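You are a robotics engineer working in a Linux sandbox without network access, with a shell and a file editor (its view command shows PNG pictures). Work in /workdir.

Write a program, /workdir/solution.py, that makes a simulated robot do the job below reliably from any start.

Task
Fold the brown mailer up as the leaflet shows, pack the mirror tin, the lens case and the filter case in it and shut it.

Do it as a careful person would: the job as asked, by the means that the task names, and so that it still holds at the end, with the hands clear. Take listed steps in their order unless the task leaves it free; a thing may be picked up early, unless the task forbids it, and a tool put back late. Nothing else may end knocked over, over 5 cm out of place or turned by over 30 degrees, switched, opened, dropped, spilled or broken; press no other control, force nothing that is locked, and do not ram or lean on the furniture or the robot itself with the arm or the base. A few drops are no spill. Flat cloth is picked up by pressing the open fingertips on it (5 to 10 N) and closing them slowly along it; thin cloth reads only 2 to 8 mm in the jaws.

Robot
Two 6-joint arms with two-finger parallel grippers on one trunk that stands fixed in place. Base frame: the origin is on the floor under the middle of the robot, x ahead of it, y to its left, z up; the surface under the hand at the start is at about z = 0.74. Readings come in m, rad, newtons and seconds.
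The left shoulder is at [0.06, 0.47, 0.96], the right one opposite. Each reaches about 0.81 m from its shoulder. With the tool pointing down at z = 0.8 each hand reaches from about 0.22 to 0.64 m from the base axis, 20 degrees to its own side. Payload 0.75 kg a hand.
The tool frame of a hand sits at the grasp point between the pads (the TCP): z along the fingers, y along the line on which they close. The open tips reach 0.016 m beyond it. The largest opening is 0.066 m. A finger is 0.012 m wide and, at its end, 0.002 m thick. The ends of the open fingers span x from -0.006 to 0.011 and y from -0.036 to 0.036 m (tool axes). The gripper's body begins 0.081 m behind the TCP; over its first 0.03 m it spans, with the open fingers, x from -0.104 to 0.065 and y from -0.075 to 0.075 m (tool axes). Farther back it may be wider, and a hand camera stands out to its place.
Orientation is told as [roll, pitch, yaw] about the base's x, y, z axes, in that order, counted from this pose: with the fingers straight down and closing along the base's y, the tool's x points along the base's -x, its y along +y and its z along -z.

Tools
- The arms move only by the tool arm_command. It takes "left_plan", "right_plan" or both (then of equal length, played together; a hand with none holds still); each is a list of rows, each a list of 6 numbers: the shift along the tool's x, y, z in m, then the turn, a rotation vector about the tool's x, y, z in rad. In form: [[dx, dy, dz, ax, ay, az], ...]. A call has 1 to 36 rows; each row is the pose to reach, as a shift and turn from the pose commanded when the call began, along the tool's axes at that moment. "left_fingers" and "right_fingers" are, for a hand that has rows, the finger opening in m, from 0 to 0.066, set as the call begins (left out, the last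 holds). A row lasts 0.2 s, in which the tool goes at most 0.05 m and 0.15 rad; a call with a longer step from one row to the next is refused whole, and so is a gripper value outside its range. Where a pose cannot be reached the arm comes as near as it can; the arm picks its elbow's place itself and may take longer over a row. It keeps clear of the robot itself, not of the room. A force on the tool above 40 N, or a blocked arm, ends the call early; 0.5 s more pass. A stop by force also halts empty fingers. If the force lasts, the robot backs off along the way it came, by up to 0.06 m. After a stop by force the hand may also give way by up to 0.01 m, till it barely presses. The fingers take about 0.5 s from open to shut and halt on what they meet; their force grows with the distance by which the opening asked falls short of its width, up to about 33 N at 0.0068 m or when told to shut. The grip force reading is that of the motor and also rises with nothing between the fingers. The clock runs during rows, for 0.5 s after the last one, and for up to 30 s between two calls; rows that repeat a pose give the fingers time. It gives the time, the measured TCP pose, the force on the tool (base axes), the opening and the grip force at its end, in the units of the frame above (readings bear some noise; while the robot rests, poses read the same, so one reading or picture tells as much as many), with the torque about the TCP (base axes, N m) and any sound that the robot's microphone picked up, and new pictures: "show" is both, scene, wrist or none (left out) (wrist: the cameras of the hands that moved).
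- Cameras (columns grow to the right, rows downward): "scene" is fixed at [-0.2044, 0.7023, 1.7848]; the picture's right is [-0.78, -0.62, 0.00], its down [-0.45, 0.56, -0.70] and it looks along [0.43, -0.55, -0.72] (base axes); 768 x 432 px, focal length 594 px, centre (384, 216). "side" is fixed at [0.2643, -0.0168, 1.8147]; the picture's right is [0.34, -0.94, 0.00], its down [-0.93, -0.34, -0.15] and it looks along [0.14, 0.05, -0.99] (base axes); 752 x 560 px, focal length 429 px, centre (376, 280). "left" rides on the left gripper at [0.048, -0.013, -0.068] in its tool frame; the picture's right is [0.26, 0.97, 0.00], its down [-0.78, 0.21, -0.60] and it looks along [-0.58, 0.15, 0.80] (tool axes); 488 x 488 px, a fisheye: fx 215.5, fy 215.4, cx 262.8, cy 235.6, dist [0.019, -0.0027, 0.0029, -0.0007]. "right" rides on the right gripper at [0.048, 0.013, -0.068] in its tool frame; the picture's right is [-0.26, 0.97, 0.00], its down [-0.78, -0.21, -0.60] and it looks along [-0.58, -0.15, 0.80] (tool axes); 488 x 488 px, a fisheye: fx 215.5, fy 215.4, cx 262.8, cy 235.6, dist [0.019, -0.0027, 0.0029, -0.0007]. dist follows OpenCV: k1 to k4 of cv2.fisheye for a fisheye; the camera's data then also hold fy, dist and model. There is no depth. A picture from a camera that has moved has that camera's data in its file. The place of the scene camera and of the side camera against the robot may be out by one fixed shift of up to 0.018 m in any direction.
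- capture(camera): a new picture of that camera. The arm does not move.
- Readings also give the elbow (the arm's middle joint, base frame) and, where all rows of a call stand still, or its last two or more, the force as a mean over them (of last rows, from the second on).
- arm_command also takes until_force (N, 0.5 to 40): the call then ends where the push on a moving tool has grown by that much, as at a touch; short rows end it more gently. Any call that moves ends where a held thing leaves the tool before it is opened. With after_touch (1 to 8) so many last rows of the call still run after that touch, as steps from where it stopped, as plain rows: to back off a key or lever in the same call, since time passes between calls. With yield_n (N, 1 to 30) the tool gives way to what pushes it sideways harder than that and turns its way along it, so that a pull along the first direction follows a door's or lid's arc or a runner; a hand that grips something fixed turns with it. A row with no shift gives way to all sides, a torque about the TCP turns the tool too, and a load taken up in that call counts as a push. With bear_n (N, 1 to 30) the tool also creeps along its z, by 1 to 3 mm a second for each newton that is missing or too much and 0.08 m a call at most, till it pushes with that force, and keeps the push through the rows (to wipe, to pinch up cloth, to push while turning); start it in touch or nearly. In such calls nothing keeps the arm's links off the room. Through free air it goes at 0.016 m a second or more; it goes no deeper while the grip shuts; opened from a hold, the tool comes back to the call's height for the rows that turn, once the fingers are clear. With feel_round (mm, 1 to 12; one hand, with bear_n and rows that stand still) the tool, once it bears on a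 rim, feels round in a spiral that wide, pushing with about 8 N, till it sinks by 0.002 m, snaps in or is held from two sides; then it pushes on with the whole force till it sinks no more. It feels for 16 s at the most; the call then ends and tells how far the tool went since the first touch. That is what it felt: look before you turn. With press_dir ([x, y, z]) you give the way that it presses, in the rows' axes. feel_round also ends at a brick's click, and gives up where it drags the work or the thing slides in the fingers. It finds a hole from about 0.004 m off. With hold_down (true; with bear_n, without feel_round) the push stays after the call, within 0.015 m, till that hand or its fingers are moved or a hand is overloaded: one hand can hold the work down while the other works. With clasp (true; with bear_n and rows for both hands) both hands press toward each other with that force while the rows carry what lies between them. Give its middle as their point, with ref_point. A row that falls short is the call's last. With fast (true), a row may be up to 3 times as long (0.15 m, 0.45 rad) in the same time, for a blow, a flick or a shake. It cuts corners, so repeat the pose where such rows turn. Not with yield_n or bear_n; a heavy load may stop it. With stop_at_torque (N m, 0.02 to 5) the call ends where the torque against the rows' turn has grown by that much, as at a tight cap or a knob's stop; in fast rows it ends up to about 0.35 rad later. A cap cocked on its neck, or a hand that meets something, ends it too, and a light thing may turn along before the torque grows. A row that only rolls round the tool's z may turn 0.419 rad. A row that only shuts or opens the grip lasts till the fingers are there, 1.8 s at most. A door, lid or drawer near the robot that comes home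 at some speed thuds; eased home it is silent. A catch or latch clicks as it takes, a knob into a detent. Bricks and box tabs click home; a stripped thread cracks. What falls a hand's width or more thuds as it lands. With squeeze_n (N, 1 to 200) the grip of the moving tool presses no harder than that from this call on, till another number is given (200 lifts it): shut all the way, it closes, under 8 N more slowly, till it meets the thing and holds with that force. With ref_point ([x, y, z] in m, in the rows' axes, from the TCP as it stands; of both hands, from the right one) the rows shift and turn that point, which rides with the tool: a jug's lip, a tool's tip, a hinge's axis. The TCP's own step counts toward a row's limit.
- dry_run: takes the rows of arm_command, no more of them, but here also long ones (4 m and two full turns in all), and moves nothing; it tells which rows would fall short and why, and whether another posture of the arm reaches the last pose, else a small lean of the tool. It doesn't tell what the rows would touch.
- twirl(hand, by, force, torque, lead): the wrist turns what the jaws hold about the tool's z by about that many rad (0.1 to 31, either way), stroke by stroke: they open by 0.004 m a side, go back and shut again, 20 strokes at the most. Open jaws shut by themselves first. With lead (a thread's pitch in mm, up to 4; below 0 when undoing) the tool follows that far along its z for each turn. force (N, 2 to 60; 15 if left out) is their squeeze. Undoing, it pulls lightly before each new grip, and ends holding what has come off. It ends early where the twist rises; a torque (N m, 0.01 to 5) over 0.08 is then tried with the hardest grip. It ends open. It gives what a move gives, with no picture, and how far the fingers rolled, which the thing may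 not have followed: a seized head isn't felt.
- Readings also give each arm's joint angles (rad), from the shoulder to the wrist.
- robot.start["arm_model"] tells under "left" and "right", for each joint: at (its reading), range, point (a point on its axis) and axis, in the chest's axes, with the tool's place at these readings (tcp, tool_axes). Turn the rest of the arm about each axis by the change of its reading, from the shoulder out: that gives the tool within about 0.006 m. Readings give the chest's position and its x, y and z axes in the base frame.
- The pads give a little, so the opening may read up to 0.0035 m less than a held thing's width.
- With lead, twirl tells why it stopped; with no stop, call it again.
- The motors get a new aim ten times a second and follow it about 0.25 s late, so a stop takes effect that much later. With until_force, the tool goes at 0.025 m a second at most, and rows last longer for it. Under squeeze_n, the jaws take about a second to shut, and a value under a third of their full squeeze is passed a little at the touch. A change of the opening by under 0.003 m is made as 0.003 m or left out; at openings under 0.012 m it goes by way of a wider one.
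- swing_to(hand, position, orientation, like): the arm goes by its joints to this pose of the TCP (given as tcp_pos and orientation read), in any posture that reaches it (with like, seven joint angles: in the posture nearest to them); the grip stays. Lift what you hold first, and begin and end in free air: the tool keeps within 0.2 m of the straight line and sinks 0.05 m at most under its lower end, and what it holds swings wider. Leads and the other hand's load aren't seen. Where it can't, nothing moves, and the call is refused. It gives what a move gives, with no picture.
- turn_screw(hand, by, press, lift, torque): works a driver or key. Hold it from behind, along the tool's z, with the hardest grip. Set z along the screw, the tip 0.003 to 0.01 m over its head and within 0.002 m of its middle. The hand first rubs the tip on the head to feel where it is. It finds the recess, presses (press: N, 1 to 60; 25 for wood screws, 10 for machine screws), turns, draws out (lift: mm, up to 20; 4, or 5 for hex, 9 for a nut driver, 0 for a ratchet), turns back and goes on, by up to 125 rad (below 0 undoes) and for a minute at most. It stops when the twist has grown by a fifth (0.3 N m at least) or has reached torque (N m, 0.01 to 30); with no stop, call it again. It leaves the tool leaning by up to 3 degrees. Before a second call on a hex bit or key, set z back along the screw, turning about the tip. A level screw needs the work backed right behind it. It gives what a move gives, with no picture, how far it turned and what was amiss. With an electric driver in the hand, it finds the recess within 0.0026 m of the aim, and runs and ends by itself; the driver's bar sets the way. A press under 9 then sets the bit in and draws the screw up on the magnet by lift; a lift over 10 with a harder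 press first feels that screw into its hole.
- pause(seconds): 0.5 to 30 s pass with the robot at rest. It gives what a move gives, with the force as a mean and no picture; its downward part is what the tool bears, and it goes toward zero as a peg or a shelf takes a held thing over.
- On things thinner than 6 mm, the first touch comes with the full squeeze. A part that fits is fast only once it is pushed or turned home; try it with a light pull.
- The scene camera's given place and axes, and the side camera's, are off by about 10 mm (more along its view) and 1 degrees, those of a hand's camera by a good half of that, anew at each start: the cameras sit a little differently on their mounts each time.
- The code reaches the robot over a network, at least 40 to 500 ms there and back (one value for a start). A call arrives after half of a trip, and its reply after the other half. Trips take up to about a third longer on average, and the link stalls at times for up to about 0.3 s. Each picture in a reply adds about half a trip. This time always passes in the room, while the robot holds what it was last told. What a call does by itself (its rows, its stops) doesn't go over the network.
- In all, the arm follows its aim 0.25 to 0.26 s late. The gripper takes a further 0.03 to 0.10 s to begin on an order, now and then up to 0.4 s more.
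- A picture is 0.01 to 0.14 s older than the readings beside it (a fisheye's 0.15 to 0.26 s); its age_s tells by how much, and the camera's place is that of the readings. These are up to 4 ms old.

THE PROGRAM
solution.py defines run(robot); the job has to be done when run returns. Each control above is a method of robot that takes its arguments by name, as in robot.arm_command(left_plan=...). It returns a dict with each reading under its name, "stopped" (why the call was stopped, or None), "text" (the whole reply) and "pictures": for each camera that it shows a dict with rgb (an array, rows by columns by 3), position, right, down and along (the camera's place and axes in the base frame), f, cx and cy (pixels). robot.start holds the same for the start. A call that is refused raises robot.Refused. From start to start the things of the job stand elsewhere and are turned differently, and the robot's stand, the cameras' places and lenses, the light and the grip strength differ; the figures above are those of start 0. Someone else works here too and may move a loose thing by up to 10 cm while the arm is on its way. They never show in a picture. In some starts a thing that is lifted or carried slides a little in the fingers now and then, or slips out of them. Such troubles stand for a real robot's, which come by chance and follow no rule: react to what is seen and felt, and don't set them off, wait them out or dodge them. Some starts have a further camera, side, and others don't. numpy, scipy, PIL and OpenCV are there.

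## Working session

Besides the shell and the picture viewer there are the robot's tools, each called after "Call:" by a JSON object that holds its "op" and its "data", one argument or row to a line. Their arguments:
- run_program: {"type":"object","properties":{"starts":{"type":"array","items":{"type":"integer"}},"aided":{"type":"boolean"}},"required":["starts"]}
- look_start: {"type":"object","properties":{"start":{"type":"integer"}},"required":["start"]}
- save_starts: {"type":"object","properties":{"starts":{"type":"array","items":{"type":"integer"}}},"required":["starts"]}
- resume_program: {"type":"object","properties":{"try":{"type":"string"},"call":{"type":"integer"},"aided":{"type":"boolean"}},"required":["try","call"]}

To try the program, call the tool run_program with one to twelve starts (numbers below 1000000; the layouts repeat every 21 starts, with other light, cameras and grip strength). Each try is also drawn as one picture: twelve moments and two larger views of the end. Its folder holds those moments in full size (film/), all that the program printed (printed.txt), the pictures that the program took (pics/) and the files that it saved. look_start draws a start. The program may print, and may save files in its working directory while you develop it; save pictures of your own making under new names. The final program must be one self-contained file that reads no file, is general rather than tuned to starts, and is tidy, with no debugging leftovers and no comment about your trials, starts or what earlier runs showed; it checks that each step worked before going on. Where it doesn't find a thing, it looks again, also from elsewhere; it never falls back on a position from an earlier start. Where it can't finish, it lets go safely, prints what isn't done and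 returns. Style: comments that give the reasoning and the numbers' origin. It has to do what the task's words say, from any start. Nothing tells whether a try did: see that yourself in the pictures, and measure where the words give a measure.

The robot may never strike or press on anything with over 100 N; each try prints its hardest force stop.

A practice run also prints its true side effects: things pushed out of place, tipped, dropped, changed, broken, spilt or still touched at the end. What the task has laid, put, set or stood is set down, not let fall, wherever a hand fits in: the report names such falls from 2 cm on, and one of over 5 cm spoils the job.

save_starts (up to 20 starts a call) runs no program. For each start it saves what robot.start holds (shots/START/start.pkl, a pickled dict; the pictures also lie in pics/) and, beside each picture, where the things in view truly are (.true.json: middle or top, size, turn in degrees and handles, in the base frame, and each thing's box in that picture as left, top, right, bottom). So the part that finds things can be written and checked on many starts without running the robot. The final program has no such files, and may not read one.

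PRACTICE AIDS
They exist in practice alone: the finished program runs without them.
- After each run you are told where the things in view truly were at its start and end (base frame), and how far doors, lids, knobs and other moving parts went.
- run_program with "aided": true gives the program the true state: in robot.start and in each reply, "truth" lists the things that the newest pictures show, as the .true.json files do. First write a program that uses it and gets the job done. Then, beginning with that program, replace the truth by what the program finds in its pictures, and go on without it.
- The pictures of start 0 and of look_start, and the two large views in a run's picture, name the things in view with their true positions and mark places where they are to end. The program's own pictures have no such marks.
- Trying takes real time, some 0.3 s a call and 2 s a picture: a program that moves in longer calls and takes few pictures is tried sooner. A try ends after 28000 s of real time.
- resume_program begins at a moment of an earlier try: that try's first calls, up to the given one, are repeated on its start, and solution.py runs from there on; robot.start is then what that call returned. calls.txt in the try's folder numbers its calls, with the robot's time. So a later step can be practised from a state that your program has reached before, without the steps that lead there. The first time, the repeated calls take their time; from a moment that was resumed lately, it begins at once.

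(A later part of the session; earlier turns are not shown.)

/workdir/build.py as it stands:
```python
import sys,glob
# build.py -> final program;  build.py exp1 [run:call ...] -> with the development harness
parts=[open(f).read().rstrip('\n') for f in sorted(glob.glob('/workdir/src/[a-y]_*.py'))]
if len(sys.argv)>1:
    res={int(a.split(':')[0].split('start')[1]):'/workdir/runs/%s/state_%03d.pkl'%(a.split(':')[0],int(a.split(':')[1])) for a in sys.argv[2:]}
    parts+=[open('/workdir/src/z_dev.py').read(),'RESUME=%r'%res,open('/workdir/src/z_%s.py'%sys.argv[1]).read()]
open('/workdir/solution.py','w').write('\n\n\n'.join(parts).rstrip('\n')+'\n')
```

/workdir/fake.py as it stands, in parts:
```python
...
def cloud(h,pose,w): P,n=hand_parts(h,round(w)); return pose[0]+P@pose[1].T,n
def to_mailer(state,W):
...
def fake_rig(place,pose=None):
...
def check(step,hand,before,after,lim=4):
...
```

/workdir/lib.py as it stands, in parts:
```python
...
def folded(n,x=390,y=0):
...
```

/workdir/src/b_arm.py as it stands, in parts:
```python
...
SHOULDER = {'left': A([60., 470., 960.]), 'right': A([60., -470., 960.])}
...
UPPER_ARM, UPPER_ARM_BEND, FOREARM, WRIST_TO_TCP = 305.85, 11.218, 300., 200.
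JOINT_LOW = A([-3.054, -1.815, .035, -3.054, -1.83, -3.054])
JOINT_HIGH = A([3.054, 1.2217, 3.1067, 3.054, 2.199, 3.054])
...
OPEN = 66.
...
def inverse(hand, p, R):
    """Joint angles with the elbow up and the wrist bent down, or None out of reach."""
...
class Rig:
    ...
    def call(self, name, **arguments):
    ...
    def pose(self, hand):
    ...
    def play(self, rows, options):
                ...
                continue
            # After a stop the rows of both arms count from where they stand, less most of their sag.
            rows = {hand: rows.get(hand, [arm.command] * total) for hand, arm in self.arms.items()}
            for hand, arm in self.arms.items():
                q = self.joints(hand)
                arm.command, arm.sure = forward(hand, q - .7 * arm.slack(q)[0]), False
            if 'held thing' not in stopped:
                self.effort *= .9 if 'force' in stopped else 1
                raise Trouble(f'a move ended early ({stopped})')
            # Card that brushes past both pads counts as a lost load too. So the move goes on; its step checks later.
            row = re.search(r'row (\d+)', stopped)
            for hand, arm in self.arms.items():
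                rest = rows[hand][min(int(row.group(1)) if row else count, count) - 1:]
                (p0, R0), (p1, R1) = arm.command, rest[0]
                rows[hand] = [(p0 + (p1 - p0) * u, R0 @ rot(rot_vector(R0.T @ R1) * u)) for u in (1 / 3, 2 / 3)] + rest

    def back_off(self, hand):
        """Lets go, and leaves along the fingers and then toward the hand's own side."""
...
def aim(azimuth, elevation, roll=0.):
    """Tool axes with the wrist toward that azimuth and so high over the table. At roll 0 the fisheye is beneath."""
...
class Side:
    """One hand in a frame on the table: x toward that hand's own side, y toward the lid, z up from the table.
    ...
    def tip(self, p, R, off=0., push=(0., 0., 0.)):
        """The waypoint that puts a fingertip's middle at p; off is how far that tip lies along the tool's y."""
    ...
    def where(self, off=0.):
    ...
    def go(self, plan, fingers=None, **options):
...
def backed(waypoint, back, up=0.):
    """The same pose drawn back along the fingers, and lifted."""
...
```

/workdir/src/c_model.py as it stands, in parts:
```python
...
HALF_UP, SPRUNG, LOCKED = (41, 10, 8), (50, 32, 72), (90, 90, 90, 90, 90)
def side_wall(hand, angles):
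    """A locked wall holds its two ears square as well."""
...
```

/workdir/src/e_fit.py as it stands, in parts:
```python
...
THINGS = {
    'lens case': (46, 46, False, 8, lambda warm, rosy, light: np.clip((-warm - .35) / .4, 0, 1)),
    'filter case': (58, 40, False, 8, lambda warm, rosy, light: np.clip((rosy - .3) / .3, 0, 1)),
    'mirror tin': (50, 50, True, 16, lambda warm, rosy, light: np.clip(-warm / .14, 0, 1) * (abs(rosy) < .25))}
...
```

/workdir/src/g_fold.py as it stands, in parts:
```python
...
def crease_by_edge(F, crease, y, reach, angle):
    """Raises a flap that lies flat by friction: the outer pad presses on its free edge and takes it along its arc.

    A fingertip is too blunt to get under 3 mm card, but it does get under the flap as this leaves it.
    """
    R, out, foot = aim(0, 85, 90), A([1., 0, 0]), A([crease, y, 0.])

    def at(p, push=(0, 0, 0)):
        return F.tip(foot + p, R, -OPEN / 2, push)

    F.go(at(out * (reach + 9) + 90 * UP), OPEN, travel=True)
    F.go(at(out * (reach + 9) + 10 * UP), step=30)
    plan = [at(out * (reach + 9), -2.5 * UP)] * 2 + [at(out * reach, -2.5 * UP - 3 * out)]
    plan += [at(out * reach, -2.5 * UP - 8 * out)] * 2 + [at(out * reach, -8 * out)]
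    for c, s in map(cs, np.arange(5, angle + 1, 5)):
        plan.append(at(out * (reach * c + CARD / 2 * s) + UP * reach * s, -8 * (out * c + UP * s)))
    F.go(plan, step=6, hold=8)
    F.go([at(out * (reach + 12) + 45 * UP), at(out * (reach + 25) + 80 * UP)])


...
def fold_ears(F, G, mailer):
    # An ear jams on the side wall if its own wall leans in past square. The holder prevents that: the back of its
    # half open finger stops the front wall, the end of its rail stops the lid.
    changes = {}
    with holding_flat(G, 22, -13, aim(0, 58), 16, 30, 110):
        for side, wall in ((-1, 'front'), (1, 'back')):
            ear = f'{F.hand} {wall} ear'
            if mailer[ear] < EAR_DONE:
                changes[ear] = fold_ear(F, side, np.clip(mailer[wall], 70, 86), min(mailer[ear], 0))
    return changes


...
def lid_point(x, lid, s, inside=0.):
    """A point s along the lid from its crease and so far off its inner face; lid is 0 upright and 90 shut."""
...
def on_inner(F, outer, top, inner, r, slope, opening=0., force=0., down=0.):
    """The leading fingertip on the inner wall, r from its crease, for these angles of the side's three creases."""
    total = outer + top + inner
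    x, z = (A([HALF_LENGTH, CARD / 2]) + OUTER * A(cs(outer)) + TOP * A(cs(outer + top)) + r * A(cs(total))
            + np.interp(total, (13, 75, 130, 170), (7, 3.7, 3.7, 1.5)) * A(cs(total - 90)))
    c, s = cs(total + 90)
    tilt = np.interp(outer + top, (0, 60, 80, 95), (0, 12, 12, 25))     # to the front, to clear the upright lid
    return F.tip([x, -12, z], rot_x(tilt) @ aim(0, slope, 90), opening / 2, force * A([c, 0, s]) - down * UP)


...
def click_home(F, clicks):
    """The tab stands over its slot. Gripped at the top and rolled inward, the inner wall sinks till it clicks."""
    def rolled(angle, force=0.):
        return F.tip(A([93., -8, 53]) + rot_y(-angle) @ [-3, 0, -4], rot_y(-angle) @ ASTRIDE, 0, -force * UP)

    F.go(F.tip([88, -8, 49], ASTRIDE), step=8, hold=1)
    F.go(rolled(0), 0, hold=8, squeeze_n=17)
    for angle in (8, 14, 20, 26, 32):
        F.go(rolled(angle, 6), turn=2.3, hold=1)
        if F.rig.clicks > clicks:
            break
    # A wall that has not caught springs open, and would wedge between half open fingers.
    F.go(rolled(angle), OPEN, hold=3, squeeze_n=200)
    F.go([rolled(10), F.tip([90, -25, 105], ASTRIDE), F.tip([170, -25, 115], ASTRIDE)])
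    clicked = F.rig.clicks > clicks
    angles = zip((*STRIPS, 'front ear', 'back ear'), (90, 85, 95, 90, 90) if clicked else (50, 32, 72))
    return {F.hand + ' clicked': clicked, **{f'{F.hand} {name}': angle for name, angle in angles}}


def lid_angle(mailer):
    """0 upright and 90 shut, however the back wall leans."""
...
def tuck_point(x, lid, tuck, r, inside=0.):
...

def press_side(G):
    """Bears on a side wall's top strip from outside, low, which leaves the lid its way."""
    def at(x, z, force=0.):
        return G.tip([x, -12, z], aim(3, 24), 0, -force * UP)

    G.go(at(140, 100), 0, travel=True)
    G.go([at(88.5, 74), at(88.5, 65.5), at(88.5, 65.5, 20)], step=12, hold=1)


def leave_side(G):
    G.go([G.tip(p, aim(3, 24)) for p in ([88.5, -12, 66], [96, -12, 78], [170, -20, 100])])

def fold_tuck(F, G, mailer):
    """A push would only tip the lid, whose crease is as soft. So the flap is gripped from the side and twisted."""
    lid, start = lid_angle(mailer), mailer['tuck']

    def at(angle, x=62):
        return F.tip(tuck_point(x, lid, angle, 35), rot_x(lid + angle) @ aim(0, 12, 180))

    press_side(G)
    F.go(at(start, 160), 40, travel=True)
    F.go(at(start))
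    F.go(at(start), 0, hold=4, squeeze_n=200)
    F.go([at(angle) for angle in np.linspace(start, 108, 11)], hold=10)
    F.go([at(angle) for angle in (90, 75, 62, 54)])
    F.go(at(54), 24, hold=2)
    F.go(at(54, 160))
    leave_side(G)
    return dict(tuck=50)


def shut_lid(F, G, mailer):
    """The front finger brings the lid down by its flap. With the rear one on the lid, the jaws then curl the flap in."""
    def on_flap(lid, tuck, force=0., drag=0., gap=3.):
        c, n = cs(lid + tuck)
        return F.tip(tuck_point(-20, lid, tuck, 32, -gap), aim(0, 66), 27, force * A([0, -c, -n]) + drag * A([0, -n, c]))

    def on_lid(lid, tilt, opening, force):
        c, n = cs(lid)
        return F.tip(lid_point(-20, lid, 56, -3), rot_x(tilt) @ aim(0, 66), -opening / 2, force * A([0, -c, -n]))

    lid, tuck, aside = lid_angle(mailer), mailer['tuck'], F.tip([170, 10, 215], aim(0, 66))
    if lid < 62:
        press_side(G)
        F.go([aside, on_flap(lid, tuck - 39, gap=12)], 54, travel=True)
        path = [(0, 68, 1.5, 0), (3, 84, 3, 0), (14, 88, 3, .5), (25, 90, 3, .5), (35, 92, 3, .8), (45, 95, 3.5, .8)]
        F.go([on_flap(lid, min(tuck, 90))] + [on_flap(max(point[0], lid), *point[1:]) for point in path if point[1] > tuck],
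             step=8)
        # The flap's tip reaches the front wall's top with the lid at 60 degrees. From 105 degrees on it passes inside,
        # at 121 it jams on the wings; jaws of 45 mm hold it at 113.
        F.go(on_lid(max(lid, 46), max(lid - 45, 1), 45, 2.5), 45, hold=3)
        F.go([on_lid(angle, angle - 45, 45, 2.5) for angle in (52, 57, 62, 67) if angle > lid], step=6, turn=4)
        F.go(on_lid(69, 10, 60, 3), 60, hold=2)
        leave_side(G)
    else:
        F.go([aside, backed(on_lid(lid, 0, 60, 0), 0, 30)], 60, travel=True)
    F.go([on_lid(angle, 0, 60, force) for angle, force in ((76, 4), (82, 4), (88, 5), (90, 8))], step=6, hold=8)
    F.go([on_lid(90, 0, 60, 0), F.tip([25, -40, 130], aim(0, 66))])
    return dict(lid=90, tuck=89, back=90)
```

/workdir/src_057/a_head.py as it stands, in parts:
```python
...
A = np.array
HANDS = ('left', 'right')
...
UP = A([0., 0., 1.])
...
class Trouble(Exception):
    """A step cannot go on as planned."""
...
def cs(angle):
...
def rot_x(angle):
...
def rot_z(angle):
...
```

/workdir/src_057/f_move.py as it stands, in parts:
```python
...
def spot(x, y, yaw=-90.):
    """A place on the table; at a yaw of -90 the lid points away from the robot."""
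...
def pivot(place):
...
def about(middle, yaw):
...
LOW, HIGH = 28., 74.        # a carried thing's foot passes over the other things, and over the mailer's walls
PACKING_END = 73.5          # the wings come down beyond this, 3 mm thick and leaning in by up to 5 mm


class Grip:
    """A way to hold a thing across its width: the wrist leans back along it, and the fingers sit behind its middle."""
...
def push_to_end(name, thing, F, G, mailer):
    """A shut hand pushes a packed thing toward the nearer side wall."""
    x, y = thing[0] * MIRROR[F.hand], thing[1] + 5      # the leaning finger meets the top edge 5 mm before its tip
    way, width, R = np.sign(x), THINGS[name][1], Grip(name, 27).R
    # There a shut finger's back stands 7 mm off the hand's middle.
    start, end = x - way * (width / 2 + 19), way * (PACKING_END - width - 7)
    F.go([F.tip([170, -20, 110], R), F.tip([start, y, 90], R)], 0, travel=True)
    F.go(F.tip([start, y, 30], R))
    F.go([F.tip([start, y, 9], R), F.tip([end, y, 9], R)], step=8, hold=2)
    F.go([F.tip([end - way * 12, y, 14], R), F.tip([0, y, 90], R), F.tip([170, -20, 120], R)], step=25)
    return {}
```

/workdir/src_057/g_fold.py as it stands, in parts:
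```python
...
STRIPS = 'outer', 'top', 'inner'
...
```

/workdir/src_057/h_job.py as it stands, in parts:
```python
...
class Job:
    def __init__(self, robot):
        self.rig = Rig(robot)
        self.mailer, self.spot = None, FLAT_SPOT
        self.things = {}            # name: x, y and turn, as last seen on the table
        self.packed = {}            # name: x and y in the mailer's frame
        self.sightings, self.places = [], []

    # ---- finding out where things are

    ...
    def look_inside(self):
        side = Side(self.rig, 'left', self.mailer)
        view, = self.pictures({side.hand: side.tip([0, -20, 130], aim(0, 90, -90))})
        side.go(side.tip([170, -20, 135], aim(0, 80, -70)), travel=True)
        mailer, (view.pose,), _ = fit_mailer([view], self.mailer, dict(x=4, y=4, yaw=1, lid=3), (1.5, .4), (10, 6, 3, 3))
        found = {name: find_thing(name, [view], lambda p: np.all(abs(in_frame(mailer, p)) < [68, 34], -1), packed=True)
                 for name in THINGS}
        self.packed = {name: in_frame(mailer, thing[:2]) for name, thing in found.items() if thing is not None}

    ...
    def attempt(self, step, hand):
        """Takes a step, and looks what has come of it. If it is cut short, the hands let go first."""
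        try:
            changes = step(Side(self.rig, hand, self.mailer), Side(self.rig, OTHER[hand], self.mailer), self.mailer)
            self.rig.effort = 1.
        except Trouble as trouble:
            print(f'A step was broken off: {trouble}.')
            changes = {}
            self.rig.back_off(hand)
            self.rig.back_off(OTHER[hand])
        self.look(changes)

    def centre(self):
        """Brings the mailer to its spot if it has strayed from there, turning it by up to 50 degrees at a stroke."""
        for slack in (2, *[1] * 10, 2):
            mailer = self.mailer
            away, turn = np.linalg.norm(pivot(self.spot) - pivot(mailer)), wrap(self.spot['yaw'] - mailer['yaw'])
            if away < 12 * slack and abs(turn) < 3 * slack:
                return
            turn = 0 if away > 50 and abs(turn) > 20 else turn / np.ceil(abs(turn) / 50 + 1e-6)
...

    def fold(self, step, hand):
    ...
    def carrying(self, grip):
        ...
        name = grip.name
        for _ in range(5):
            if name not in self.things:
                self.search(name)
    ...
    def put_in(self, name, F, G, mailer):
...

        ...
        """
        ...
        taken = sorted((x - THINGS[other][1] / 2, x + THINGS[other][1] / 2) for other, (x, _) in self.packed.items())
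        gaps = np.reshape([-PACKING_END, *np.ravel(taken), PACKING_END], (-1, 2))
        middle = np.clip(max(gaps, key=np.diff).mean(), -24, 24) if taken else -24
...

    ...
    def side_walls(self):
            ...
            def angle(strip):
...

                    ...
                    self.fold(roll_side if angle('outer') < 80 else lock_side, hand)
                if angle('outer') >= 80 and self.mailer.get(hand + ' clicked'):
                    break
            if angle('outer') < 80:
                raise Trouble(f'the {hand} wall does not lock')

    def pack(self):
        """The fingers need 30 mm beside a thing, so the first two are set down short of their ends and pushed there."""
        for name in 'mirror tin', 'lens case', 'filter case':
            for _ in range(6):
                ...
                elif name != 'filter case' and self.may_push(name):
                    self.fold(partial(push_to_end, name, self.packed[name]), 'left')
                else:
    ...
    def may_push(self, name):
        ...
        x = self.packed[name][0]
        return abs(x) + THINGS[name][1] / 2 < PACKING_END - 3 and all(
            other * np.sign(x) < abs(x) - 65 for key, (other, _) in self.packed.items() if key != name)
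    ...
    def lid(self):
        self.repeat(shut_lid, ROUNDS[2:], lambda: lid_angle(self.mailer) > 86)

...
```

View /workdir/v/a.png

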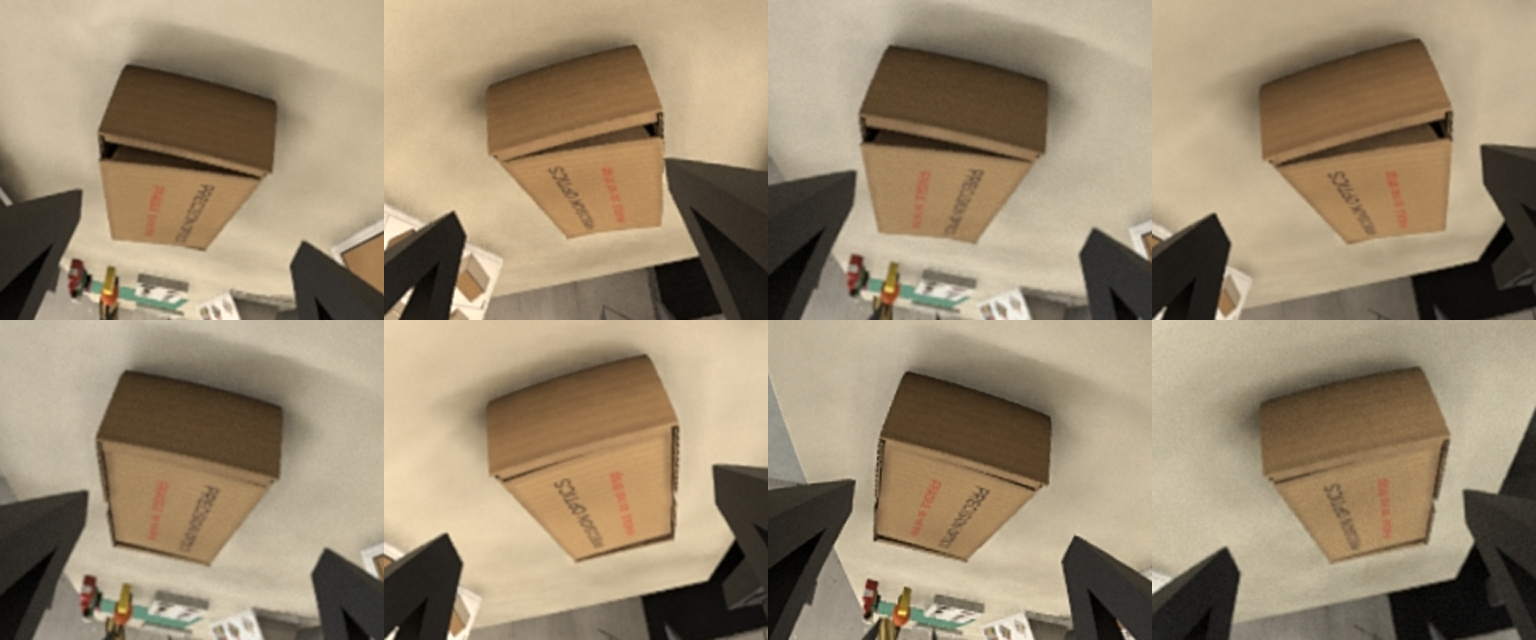

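```bash
cd /workdir && python3 - <<'E'
def sub(f,a,b,n=1):
    s=open(f).read(); assert s.count(a)>=1,(f,a); open(f,'w').write(s.replace(a,b) if n==0 else s.replace(a,b,n))
g='src/g_fold.py'
sub(g,"""    F.go(at(out * (reach + 9) + 10 * UP), step=30)
    plan = [at(out * (reach + 9), -2.5 * UP)] * 2 + [at(out * reach, -2.5 * UP - 3 * out)]
    plan += [at(out * reach, -2.5 * UP - 8 * out)] * 2 + [at(out * reach, -8 * out)]
""","""    F.go(at(out * (reach + 9) + 10 * UP), step=30)
    F.go([at(out * (reach + 9)), at(out * (reach + 9), -7 * UP)], step=5, hold=1)
    foot[2] = np.clip(F.where(-OPEN / 2)[2], -4, 2)     # the tip's height is read to 3 mm only, so the table is felt
    plan = [at(out * (reach + 9), -3 * UP)] + [at(out * reach, -3 * UP - 3 * out)]
    plan += [at(out * reach, -3 * UP - 8 * out)] * 2 + [at(out * reach, -8 * out)]
""")
sub(g,"""    for angle in (8, 14, 20, 26, 32):
""","""    for angle in (8, 14, 20):       # farther, the hand only levers itself up
""")
sub(g,"""    clicked = F.rig.clicks > clicks
    angles = zip((*STRIPS, 'front ear', 'back ear'), (90, 85, 95, 90, 90) if clicked else (50, 32, 72))
    return {F.hand + ' clicked': clicked, **{f'{F.hand} {name}': angle for name, angle in angles}}
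""","""    return side_wall(F.hand, LOCKED)


@contextmanager
def pressing_side(G, x):
    \"\"\"Bears on a side wall's top strip meanwhile, from outside and low, which leaves the lid its way.\"\"\"
    def at(x, z, force=0.):
        return G.tip([x, -12, z], aim(3, 24), 0, -force * UP)

    G.go(at(140, 100), 0, travel=True)
    G.go([at(x, 76), at(x, 65.5), at(x, 65.5, 20)], step=12, hold=1)
    yield
    G.go([at(x, 66), at(96, 78), at(170, 100)])


def seat_side(F, G, mailer):
    \"\"\"The tab clicks with the top strip still 10 degrees short. A finger across its inner edge presses it level.\"\"\"
    with pressing_side(F, 79):
        F.rig.call('pause', seconds=1)
    return {}
""")
s=open(g).read(); a=s.index("def press_side(G):"); b=s.index("def fold_tuck"); s=s[:a]+s[b:]; open(g,'w').write(s)
sub(g,"""    press_side(G)
    F.go(at(start, 160), 40, travel=True)
    F.go(at(start))
    F.go(at(start), 0, hold=4, squeeze_n=200)
    F.go([at(angle) for angle in np.linspace(start, 108, 11)], hold=10)
    F.go([at(angle) for angle in (90, 75, 62, 54)])
    F.go(at(54), 24, hold=2)
    F.go(at(54, 160))
    leave_side(G)
""","""    with pressing_side(G, 88.5):
        F.go(at(start, 160), 40, travel=True)
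        F.go(at(start))
        F.go(at(start), 0, hold=4, squeeze_n=200)
        F.go([at(angle) for angle in np.linspace(start, 108, 11)], hold=10)
        F.go([at(angle) for angle in (90, 75, 62, 54)])
        F.go(at(54), 24, hold=2)
        F.go(at(54, 160))
""")
s=open(g).read(); a=s.index("def shut_lid"); s=s[:a]+'''def shut_lid(F, G, mailer):
    """The front finger brings the lid down by its flap. With the rear one on the lid, the jaws then curl the flap in."""
    def on_flap(lid, tuck, force=0., drag=0., gap=3.):
        c, n = cs(lid + tuck)
        R = rot_x(np.interp(lid, (0, 45), (20, 0))) @ aim(0, 66)        # the upright lid's far side is out of reach
        return F.tip(tuck_point(-15, lid, tuck, 32, -gap), R, 27, force * A([0, -c, -n]) + drag * A([0, -n, c]))

    def on_lid(lid, tilt, opening, force):
        c, n = cs(lid)
        return F.tip(lid_point(-15, lid, 56, -3), rot_x(tilt) @ aim(0, 66), -opening / 2, force * A([0, -c, -n]))

    lid, tuck, aside = lid_angle(mailer), mailer['tuck'], F.tip([170, 10, 215], aim(0, 66))
    if lid < 62:
        with pressing_side(G, 88.5):
            F.go([aside, on_flap(lid, tuck - 39, gap=12)], 54, travel=True)
            path = [(0, 68, 1.5, 0), (3, 84, 3, 0), (14, 88, 3, .5), (25, 90, 3, .5), (35, 92, 3, .8), (45, 95, 3.5, .8)]
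            F.go([on_flap(lid, min(tuck, 90))] + [on_flap(max(least, lid), angle, *push)
                                                  for least, angle, *push in path if angle > tuck], step=8)
            # The flap's tip reaches the front wall's top with the lid at 60 degrees. From 105 degrees on it passes
            # inside, at 121 it jams on the wings; jaws of 43 mm hold it between these.
            F.go(on_lid(max(lid, 46), max(lid - 45, 1), 43, 2.5), 43, hold=3)
            F.go([on_lid(angle, angle - 45, 43, 2.5) for angle in (52, 57, 62, 67) if angle > lid], step=6, turn=4)
            F.go(on_lid(69, 10, 60, 3), 60, hold=2)
    else:
        F.go([aside, backed(on_lid(lid, 0, 60, 0), 0, 30)], 60, travel=True)
    F.go([on_lid(angle, 0, 60, force) for angle, force in ((76, 4), (82, 4), (88, 5), (92, 10))], step=6, hold=8)
    F.go([on_lid(90, 0, 60, 0), F.tip([25, -40, 130], aim(0, 66))])
    return dict(lid=90, tuck=89, back=90)
'''; open(g,'w').write(s)
f='src/f_move.py'
sub(f,"""PACKING_END = 73.5          # the wings come down beyond this, 3 mm thick and leaning in by up to 5 mm
""","""# The wings come down from 76 mm outward, deepest toward the front. There the round tin leaves them room of itself.
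PACKING_END = {'mirror tin': 76., 'lens case': 71., 'filter case': 71.}
""")
sub(f,"""    way, width, R = np.sign(x), THINGS[name][1], Grip(name, 27).R
    # There a shut finger's back stands 7 mm off the hand's middle.
    start, end = x - way * (width / 2 + 19), way * (PACKING_END - width - 7)
""","""    way, width = np.sign(x), THINGS[name][1]
    # There a shut finger's back stands 7 mm off the hand's middle. It is turned to lie flat on the thing's side.
    start, end, R = x - way * (width / 2 + 19), way * (PACKING_END[name] - width - 7), rot_z(-11 * way) @ Grip(name, 27).R
""")
h='src/h_job.py'
sub(h,"gaps = np.reshape([-PACKING_END, *np.ravel(taken), PACKING_END], (-1, 2))","gaps = np.reshape([-PACKING_END[name], *np.ravel(taken), PACKING_END[name]], (-1, 2))")
sub(h,"< PACKING_END - 3 and all(","< PACKING_END[name] - 7 and all(")
sub(h,"""            for _ in range(5):
                if angle('outer') < 8:""","""            clicks = self.rig.clicks
            for _ in range(5):
                if angle('outer') < 8:""")
sub(h,"""                if angle('outer') >= 80 and self.mailer.get(hand + ' clicked'):
                    break
""","""                if angle('outer') >= 80:
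                    self.fold(seat_side, hand)
                if angle('outer') >= 80 and self.rig.clicks > clicks:
                    break
""")
sub(h,"lid_angle(self.mailer) > 86","lid_angle(self.mailer) > 87")
E
cat > x4.py <<'E'
exec(open('fake.py').read())
def st(n,**k): return dict(folded(n),**k)
def both(**k): return {f'{h} {a.replace("_"," ")}':v for h in HANDS for a,v in k.items()}
def named(f,n): f.__name__=n; return f
C=[(crease_wing,st(0),315),(lift_back,st(0,**both(wing=16)),315),(lift_back,st(0,back=20),315),(fold_back,st(0,back=40),315),(fold_back,st(0,back=70),315),(crease_front,st(1),390),(lift_front,st(1,front=12),390),(fold_front,st(1,front=43),390),
(fold_ears,st(2,lid=10,**both(front_ear=-22)),390),(lean_lid,st(3,lid=10,back=74,**both(wing=16)),390),(crease_side,st(3),390),(lift_side,st(3),390),(roll_side,st(3,**both(outer=41,top=10,inner=8)),390),(roll_side,st(3,**both(outer=50,top=32,inner=72)),390),
(lock_side,st(4),390),(seat_side,st(4),390),(named(partial(push_to_end,'lens case',(24,16)),'push'),st(4),390),(named(partial(push_to_end,'mirror tin',(-24,16)),'push'),st(4),390),(fold_wing,st(4,lid=-5,**both(wing=-15)),390),(fold_wing,st(4,lid=8),390),(fold_tuck,st(4,lid=-5),390),(shut_lid,st(5,lid=-5),390),(shut_lid,st(5,lid=82,tuck=97),390)]
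for step,m,x in C:
    if len(sys.argv)>1 and step.__name__ not in sys.argv[1:]: continue
    bad=[];el=9;w=9;lim=9;jump=0
    for (dx,dy),dw in product([(24*c,24*s) for c,s in map(cs,range(0,360,45))],(-6,6)):
        M=dict(m,**about(pivot(spot(x,0))+[dx,dy],-90+dw)); f,rig=fake_rig(spot(x,0))
        try: step(Side(rig,'left',M),Side(rig,'right',M),M)
        except Trouble as t: bad.append((round(dx),round(dy),dw)); continue
        for name,line,H,rows,_ in f.rec:
            for h in H:
                Q=A([inverse(h,*r[h]) for r in rows])
                el=min(el,Q[:,2].min()) if 0 else min(el,(UPPER_ARM+FOREARM-max(np.linalg.norm(r[h][0]-r[h][1][:,2]*200-SHOULDER[h]) for r in rows))/10); w=min(w,Q[:,4].min()); lim=min(lim,np.min([Q-JOINT_LOW,JOINT_HIGH-Q]))
    print(step.__name__,'spare reach %.0f'%(el*10),'wrist %.0f'%np.degrees(w),'limit %.0f'%np.degrees(lim),bad)
E
time python3 x4.py
```

```text
crease_wing spare reach 2 wrist 40 limit -6 [(17, -17, -6)]
lift_back spare reach 74 wrist 26 limit 10 []
lift_back spare reach 90 wrist 26 limit 15 []
fold_back spare reach 90 wrist 20 limit 9 []
fold_back spare reach 90 wrist 20 limit 9 []
crease_front spare reach 1 wrist 48 limit -10 [(17, -17, -6)]
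lift_front spare reach 90 wrist 21 limit 24 []
fold_front spare reach 47 wrist 26 limit 14 []
fold_ears spare reach 75 wrist 22 limit 10 []
lean_lid spare reach 65 wrist 28 limit 12 []
crease_side spare reach 90 wrist 21 limit 32 []
lift_side spare reach 90 wrist 16 limit 32 []
roll_side spare reach 64 wrist 12 limit 19 []
roll_side spare reach 64 wrist 1 limit 19 []
lock_side spare reach 64 wrist 36 limit 19 []
seat_side spare reach 90 wrist 47 limit 18 []
push spare reach 40 wrist 27 limit 10 []
push spare reach 1 wrist 39 limit -5 [(17, -17, 6)]
fold_wing spare reach 70 wrist 24 limit 13 []
fold_wing spare reach 90 wrist 24 limit 10 []
fold_tuck spare reach 90 wrist 45 limit 17 []
shut_lid spare reach 17 wrist 19 limit 17 []
shut_lid spare reach 76 wrist 37 limit 24 []
real	0m28.326s
user	0m27.618s
sys	0m0.209s
```

```bash
cd /workdir && cat > x5.py <<'E'
exec(open('fake.py').read())
def st(n,**k): return dict(folded(n),**k)
def both(**k): return {f'{h} {a.replace("_"," ")}':v for h in HANDS for a,v in k.items()}
for step,m in ((roll_side,st(3,**both(outer=50,top=32,inner=72))),(roll_side,st(3,**both(outer=41,top=10,inner=8))),(lift_side,st(3))):
  W={}
  for (dx,dy),dw in product([(24*c,24*s) for c,s in map(cs,range(0,360,45))],(-6,6)):
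    M=dict(m,**about(pivot(spot(390,0))+[dx,dy],-90+dw)); f,rig=fake_rig(spot(390,0)); step(Side(rig,'left',M),Side(rig,'right',M),M)
    for k,(name,line,H,rows,_) in enumerate(f.rec):
        for h in H:
            Q=A([inverse(h,*r[h]) for r in rows]); i=Q[:,4].argmin(); key=(k,name,line,h)
            W[key]=min(W.get(key,(99,)),(round(np.degrees(Q[i,4])),i,len(rows),round(dx),round(dy),dw))
  print([(k,v) for k,v in W.items() if v[0]<22])
E
python3 x5.py
```

```text
[((6, 'roll_side', 313, 'left'), (1, np.int64(5), 10, 0, 24, 6))]
[((6, 'roll_side', 313, 'left'), (12, np.int64(8), 15, -24, 0, 6))]
[((1, 'holding_front', 210, 'right'), (21, np.int64(3), 4, -24, 0, -6)), ((7, 'lift_side', 289, 'left'), (16, np.int64(10), 19, -24, 0, 6)), ((8, 'lift_side', 292, 'left'), (16, np.int64(4), 12, -24, 0, 6))]
```

```bash
cd /workdir && python3 - <<'E'
def sub(f,a,b,n=1):
    s=open(f).read(); assert s.count(a)>=1,(f,a); open(f,'w').write(s.replace(a,b) if n==0 else s.replace(a,b,n))
sub('src/g_fold.py',"np.interp(outer + top, (0, 60, 80, 95), (0, 12, 12, 25))","np.interp(outer, (0, 54, 74, 89), (0, 12, 12, 25))")
h='src/h_job.py'
sub(h,"side = Side(self.rig, 'left', self.mailer)\n        view,","side = Side(self.rig, 'left' if self.mailer['y'] > 0 else 'right', self.mailer)\n        view,")
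sub(h,"self.fold(partial(push_to_end, name, self.packed[name]), 'left')","self.fold(partial(push_to_end, name, self.packed[name]), 'left' if self.packed[name][0] > 0 else 'right')")
sub(h,"""        self.sightings, self.places = [], []
""","""        self.sightings, self.places = [], []
        self.slack = 2              # how far the mailer may stray, in units of 12 mm and 3 degrees
""")
sub(h,"self.rig.effort = 1.\n","self.rig.effort, self.slack = 1., 2\n")
sub(h,"""            changes = {}
            self.rig.back_off(hand)""","""            changes, self.slack = {}, 1
            self.rig.back_off(hand)""")
sub(h,"for slack in (2, *[1] * 10, 2):","for slack in (self.slack, *[1] * 10, 2):")
sub('src/b_arm.py',"raise Trouble(f'a move ended early ({stopped})')","raise Trouble('a hand met too much force' if 'force' in stopped else 'a hand did not get to its place')")
E
python3 x5.py; python3 x4.py push shut_lid; cat > x6.py <<'E'
exec(open('fake.py').read())
def st(n,**k): return dict(folded(n),**k)
check(shut_lid,'left',st(5),st(5,lid=45,tuck=95),3)
check(seat_side,'left',st(4),st(4),6)
for n,x,h in (('lens case',24,'left'),('mirror tin',-24,'right')):
    f=partial(push_to_end,n,(x,16)); f.__name__='p'; check(f,h,st(4),st(4),10)
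m=st(5); F=Side(None,'left',m)
def parts(pose,w,S):
    W,n=cloud('left',pose,w); n=A(n); out=[]
    for k in sorted(set(n)):
        d,p,i=to_mailer(S,W[n==k])
        if d<12: out.append('%s/%s %.1f@%.0f'%(k,p,d,16-((W[n==k][i]-pose[0])@pose[1])[2]))
    return out
fl=lambda lid,tuck:F.tip(tuck_point(-15,lid,tuck,32,-3),rot_x(np.interp(lid,(0,45),(20,0)))@aim(0,66),27)
for l,t in ((0,50),(0,68),(3,84),(14,88),(25,90),(35,92),(45,95)): print(l,t,parts(fl(l,t),54,st(5,lid=l,tuck=t)))
E
python3 x6.py
```

```text
[((6, 'roll_side', 313, 'left'), (11, np.int64(4), 10, -24, 0, 6))]
[((6, 'roll_side', 313, 'left'), (12, np.int64(8), 15, -24, 0, 6))]
[((1, 'holding_front', 210, 'right'), (21, np.int64(3), 4, -24, 0, -6)), ((7, 'lift_side', 289, 'left'), (17, np.int64(10), 19, -24, 0, 6)), ((8, 'lift_side', 292, 'left'), (15, np.int64(4), 12, -24, 0, 6))]
push spare reach 40 wrist 27 limit 10 []
push spare reach 1 wrist 39 limit -5 [(17, -17, 6)]
shut_lid spare reach 17 wrist 19 limit 17 []
shut_lid spare reach 76 wrist 37 limit 24 []
shut_lid left 26s
  pressing_side 354 r0 -0 f-/right outer@0|r1 -0 f-/right outer@0
  shut_lid 424 l0 -1 f+/tuck@35|l1 -1 f-/tuck@4
  shut_lid 428 l0 -1 f+/tuck@97|l1 -1 f-/tuck@11
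  shut_lid 429 l0 -1 f+/tuck@97|l1 -1 f+/lid@18
  shut_lid 430 l0 -1 rail/tuck@129|l1 -1 f+/lid@25
  pressing_side 356 r0 1 f+/right top@-0|r1 1 f+/right top@-0
  shut_lid 433 l0 -1 rail/tuck@129|l1 -1 f+/lid@56
  shut_lid 434 l0 -1 f+/tuck@76|l1 -1 f+/lid@39
  check 71 l0 -1 f+/tuck@51
seat_side left 9s
  pressing_side 354 l0 -1 f+/left outer@11|l1 -1 f+/left outer@11
  pressing_side 356 l0 2 f-/left top@4|l1 2 f-/left top@4
p left 16s
  push_to_end 106 l0 5 fish/tuck@78|l1 5 fish/tuck@78
  push_to_end 107 l0 5 fish/tuck@78|l1 5 fish/tuck@78
  push_to_end 108 l0 4 f+/base@0|l1 4 f+/base@0
  push_to_end 109 l0 5 fish/tuck@78|l1 5 fish/tuck@78
p right 16s
  push_to_end 106 r0 5 fish/tuck@78|r1 5 fish/tuck@78
  push_to_end 107 r0 5 fish/tuck@78|r1 5 fish/tuck@78
  push_to_end 108 r0 4 f-/base@0|r1 4 f-/base@0
  push_to_end 109 r0 5 fish/tuck@78|r1 5 fish/tuck@78
0 50 ['f-/tuck -1.4@0']
0 68 ['f-/tuck -1.5@0']
3 84 ['f-/tuck -1.2@-0']
14 88 ['f-/tuck -0.6@-0']
25 90 ['f-/tuck -0.4@0']
35 92 ['f+/lid 11.9@-0', 'f-/tuck -0.2@0']
45 95 ['f+/lid 3.1@-0', 'f-/tuck 0.2@-0']
```

```bash
cd /workdir && python3 - <<'E'
def sub(f,a,b,n=1):
    s=open(f).read(); assert s.count(a)>=1,(f,a); open(f,'w').write(s.replace(a,b) if n==0 else s.replace(a,b,n))
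sub('src/f_move.py',"F.tip([start, y, 90], R)]","F.tip([start, y - 12, 90], R)]")
sub('src/f_move.py',"F.tip([0, y, 90], R)","F.tip([0, y - 12, 90], R)")
E
python3 x6.py | grep -A5 '^p ' | head -12; python3 build.py exp1 && python3 -c "import ast;ast.parse(open('/workdir/solution.py').read())"
```

```text
p left 16s
  push_to_end 107 l0 5 fish/lid@78|l1 5 fish/lid@78
  push_to_end 108 l0 4 f+/base@0|l1 4 f+/base@0
  push_to_end 109 l0 5 fish/lid@78|l1 5 fish/lid@78
p right 16s
  push_to_end 107 r0 5 fish/lid@78|r1 5 fish/lid@78
  push_to_end 108 r0 4 f-/base@0|r1 4 f-/base@0
  push_to_end 109 r0 5 fish/lid@78|r1 5 fish/lid@78
0 50 ['f-/tuck -1.4@0']
0 68 ['f-/tuck -1.5@0']
```

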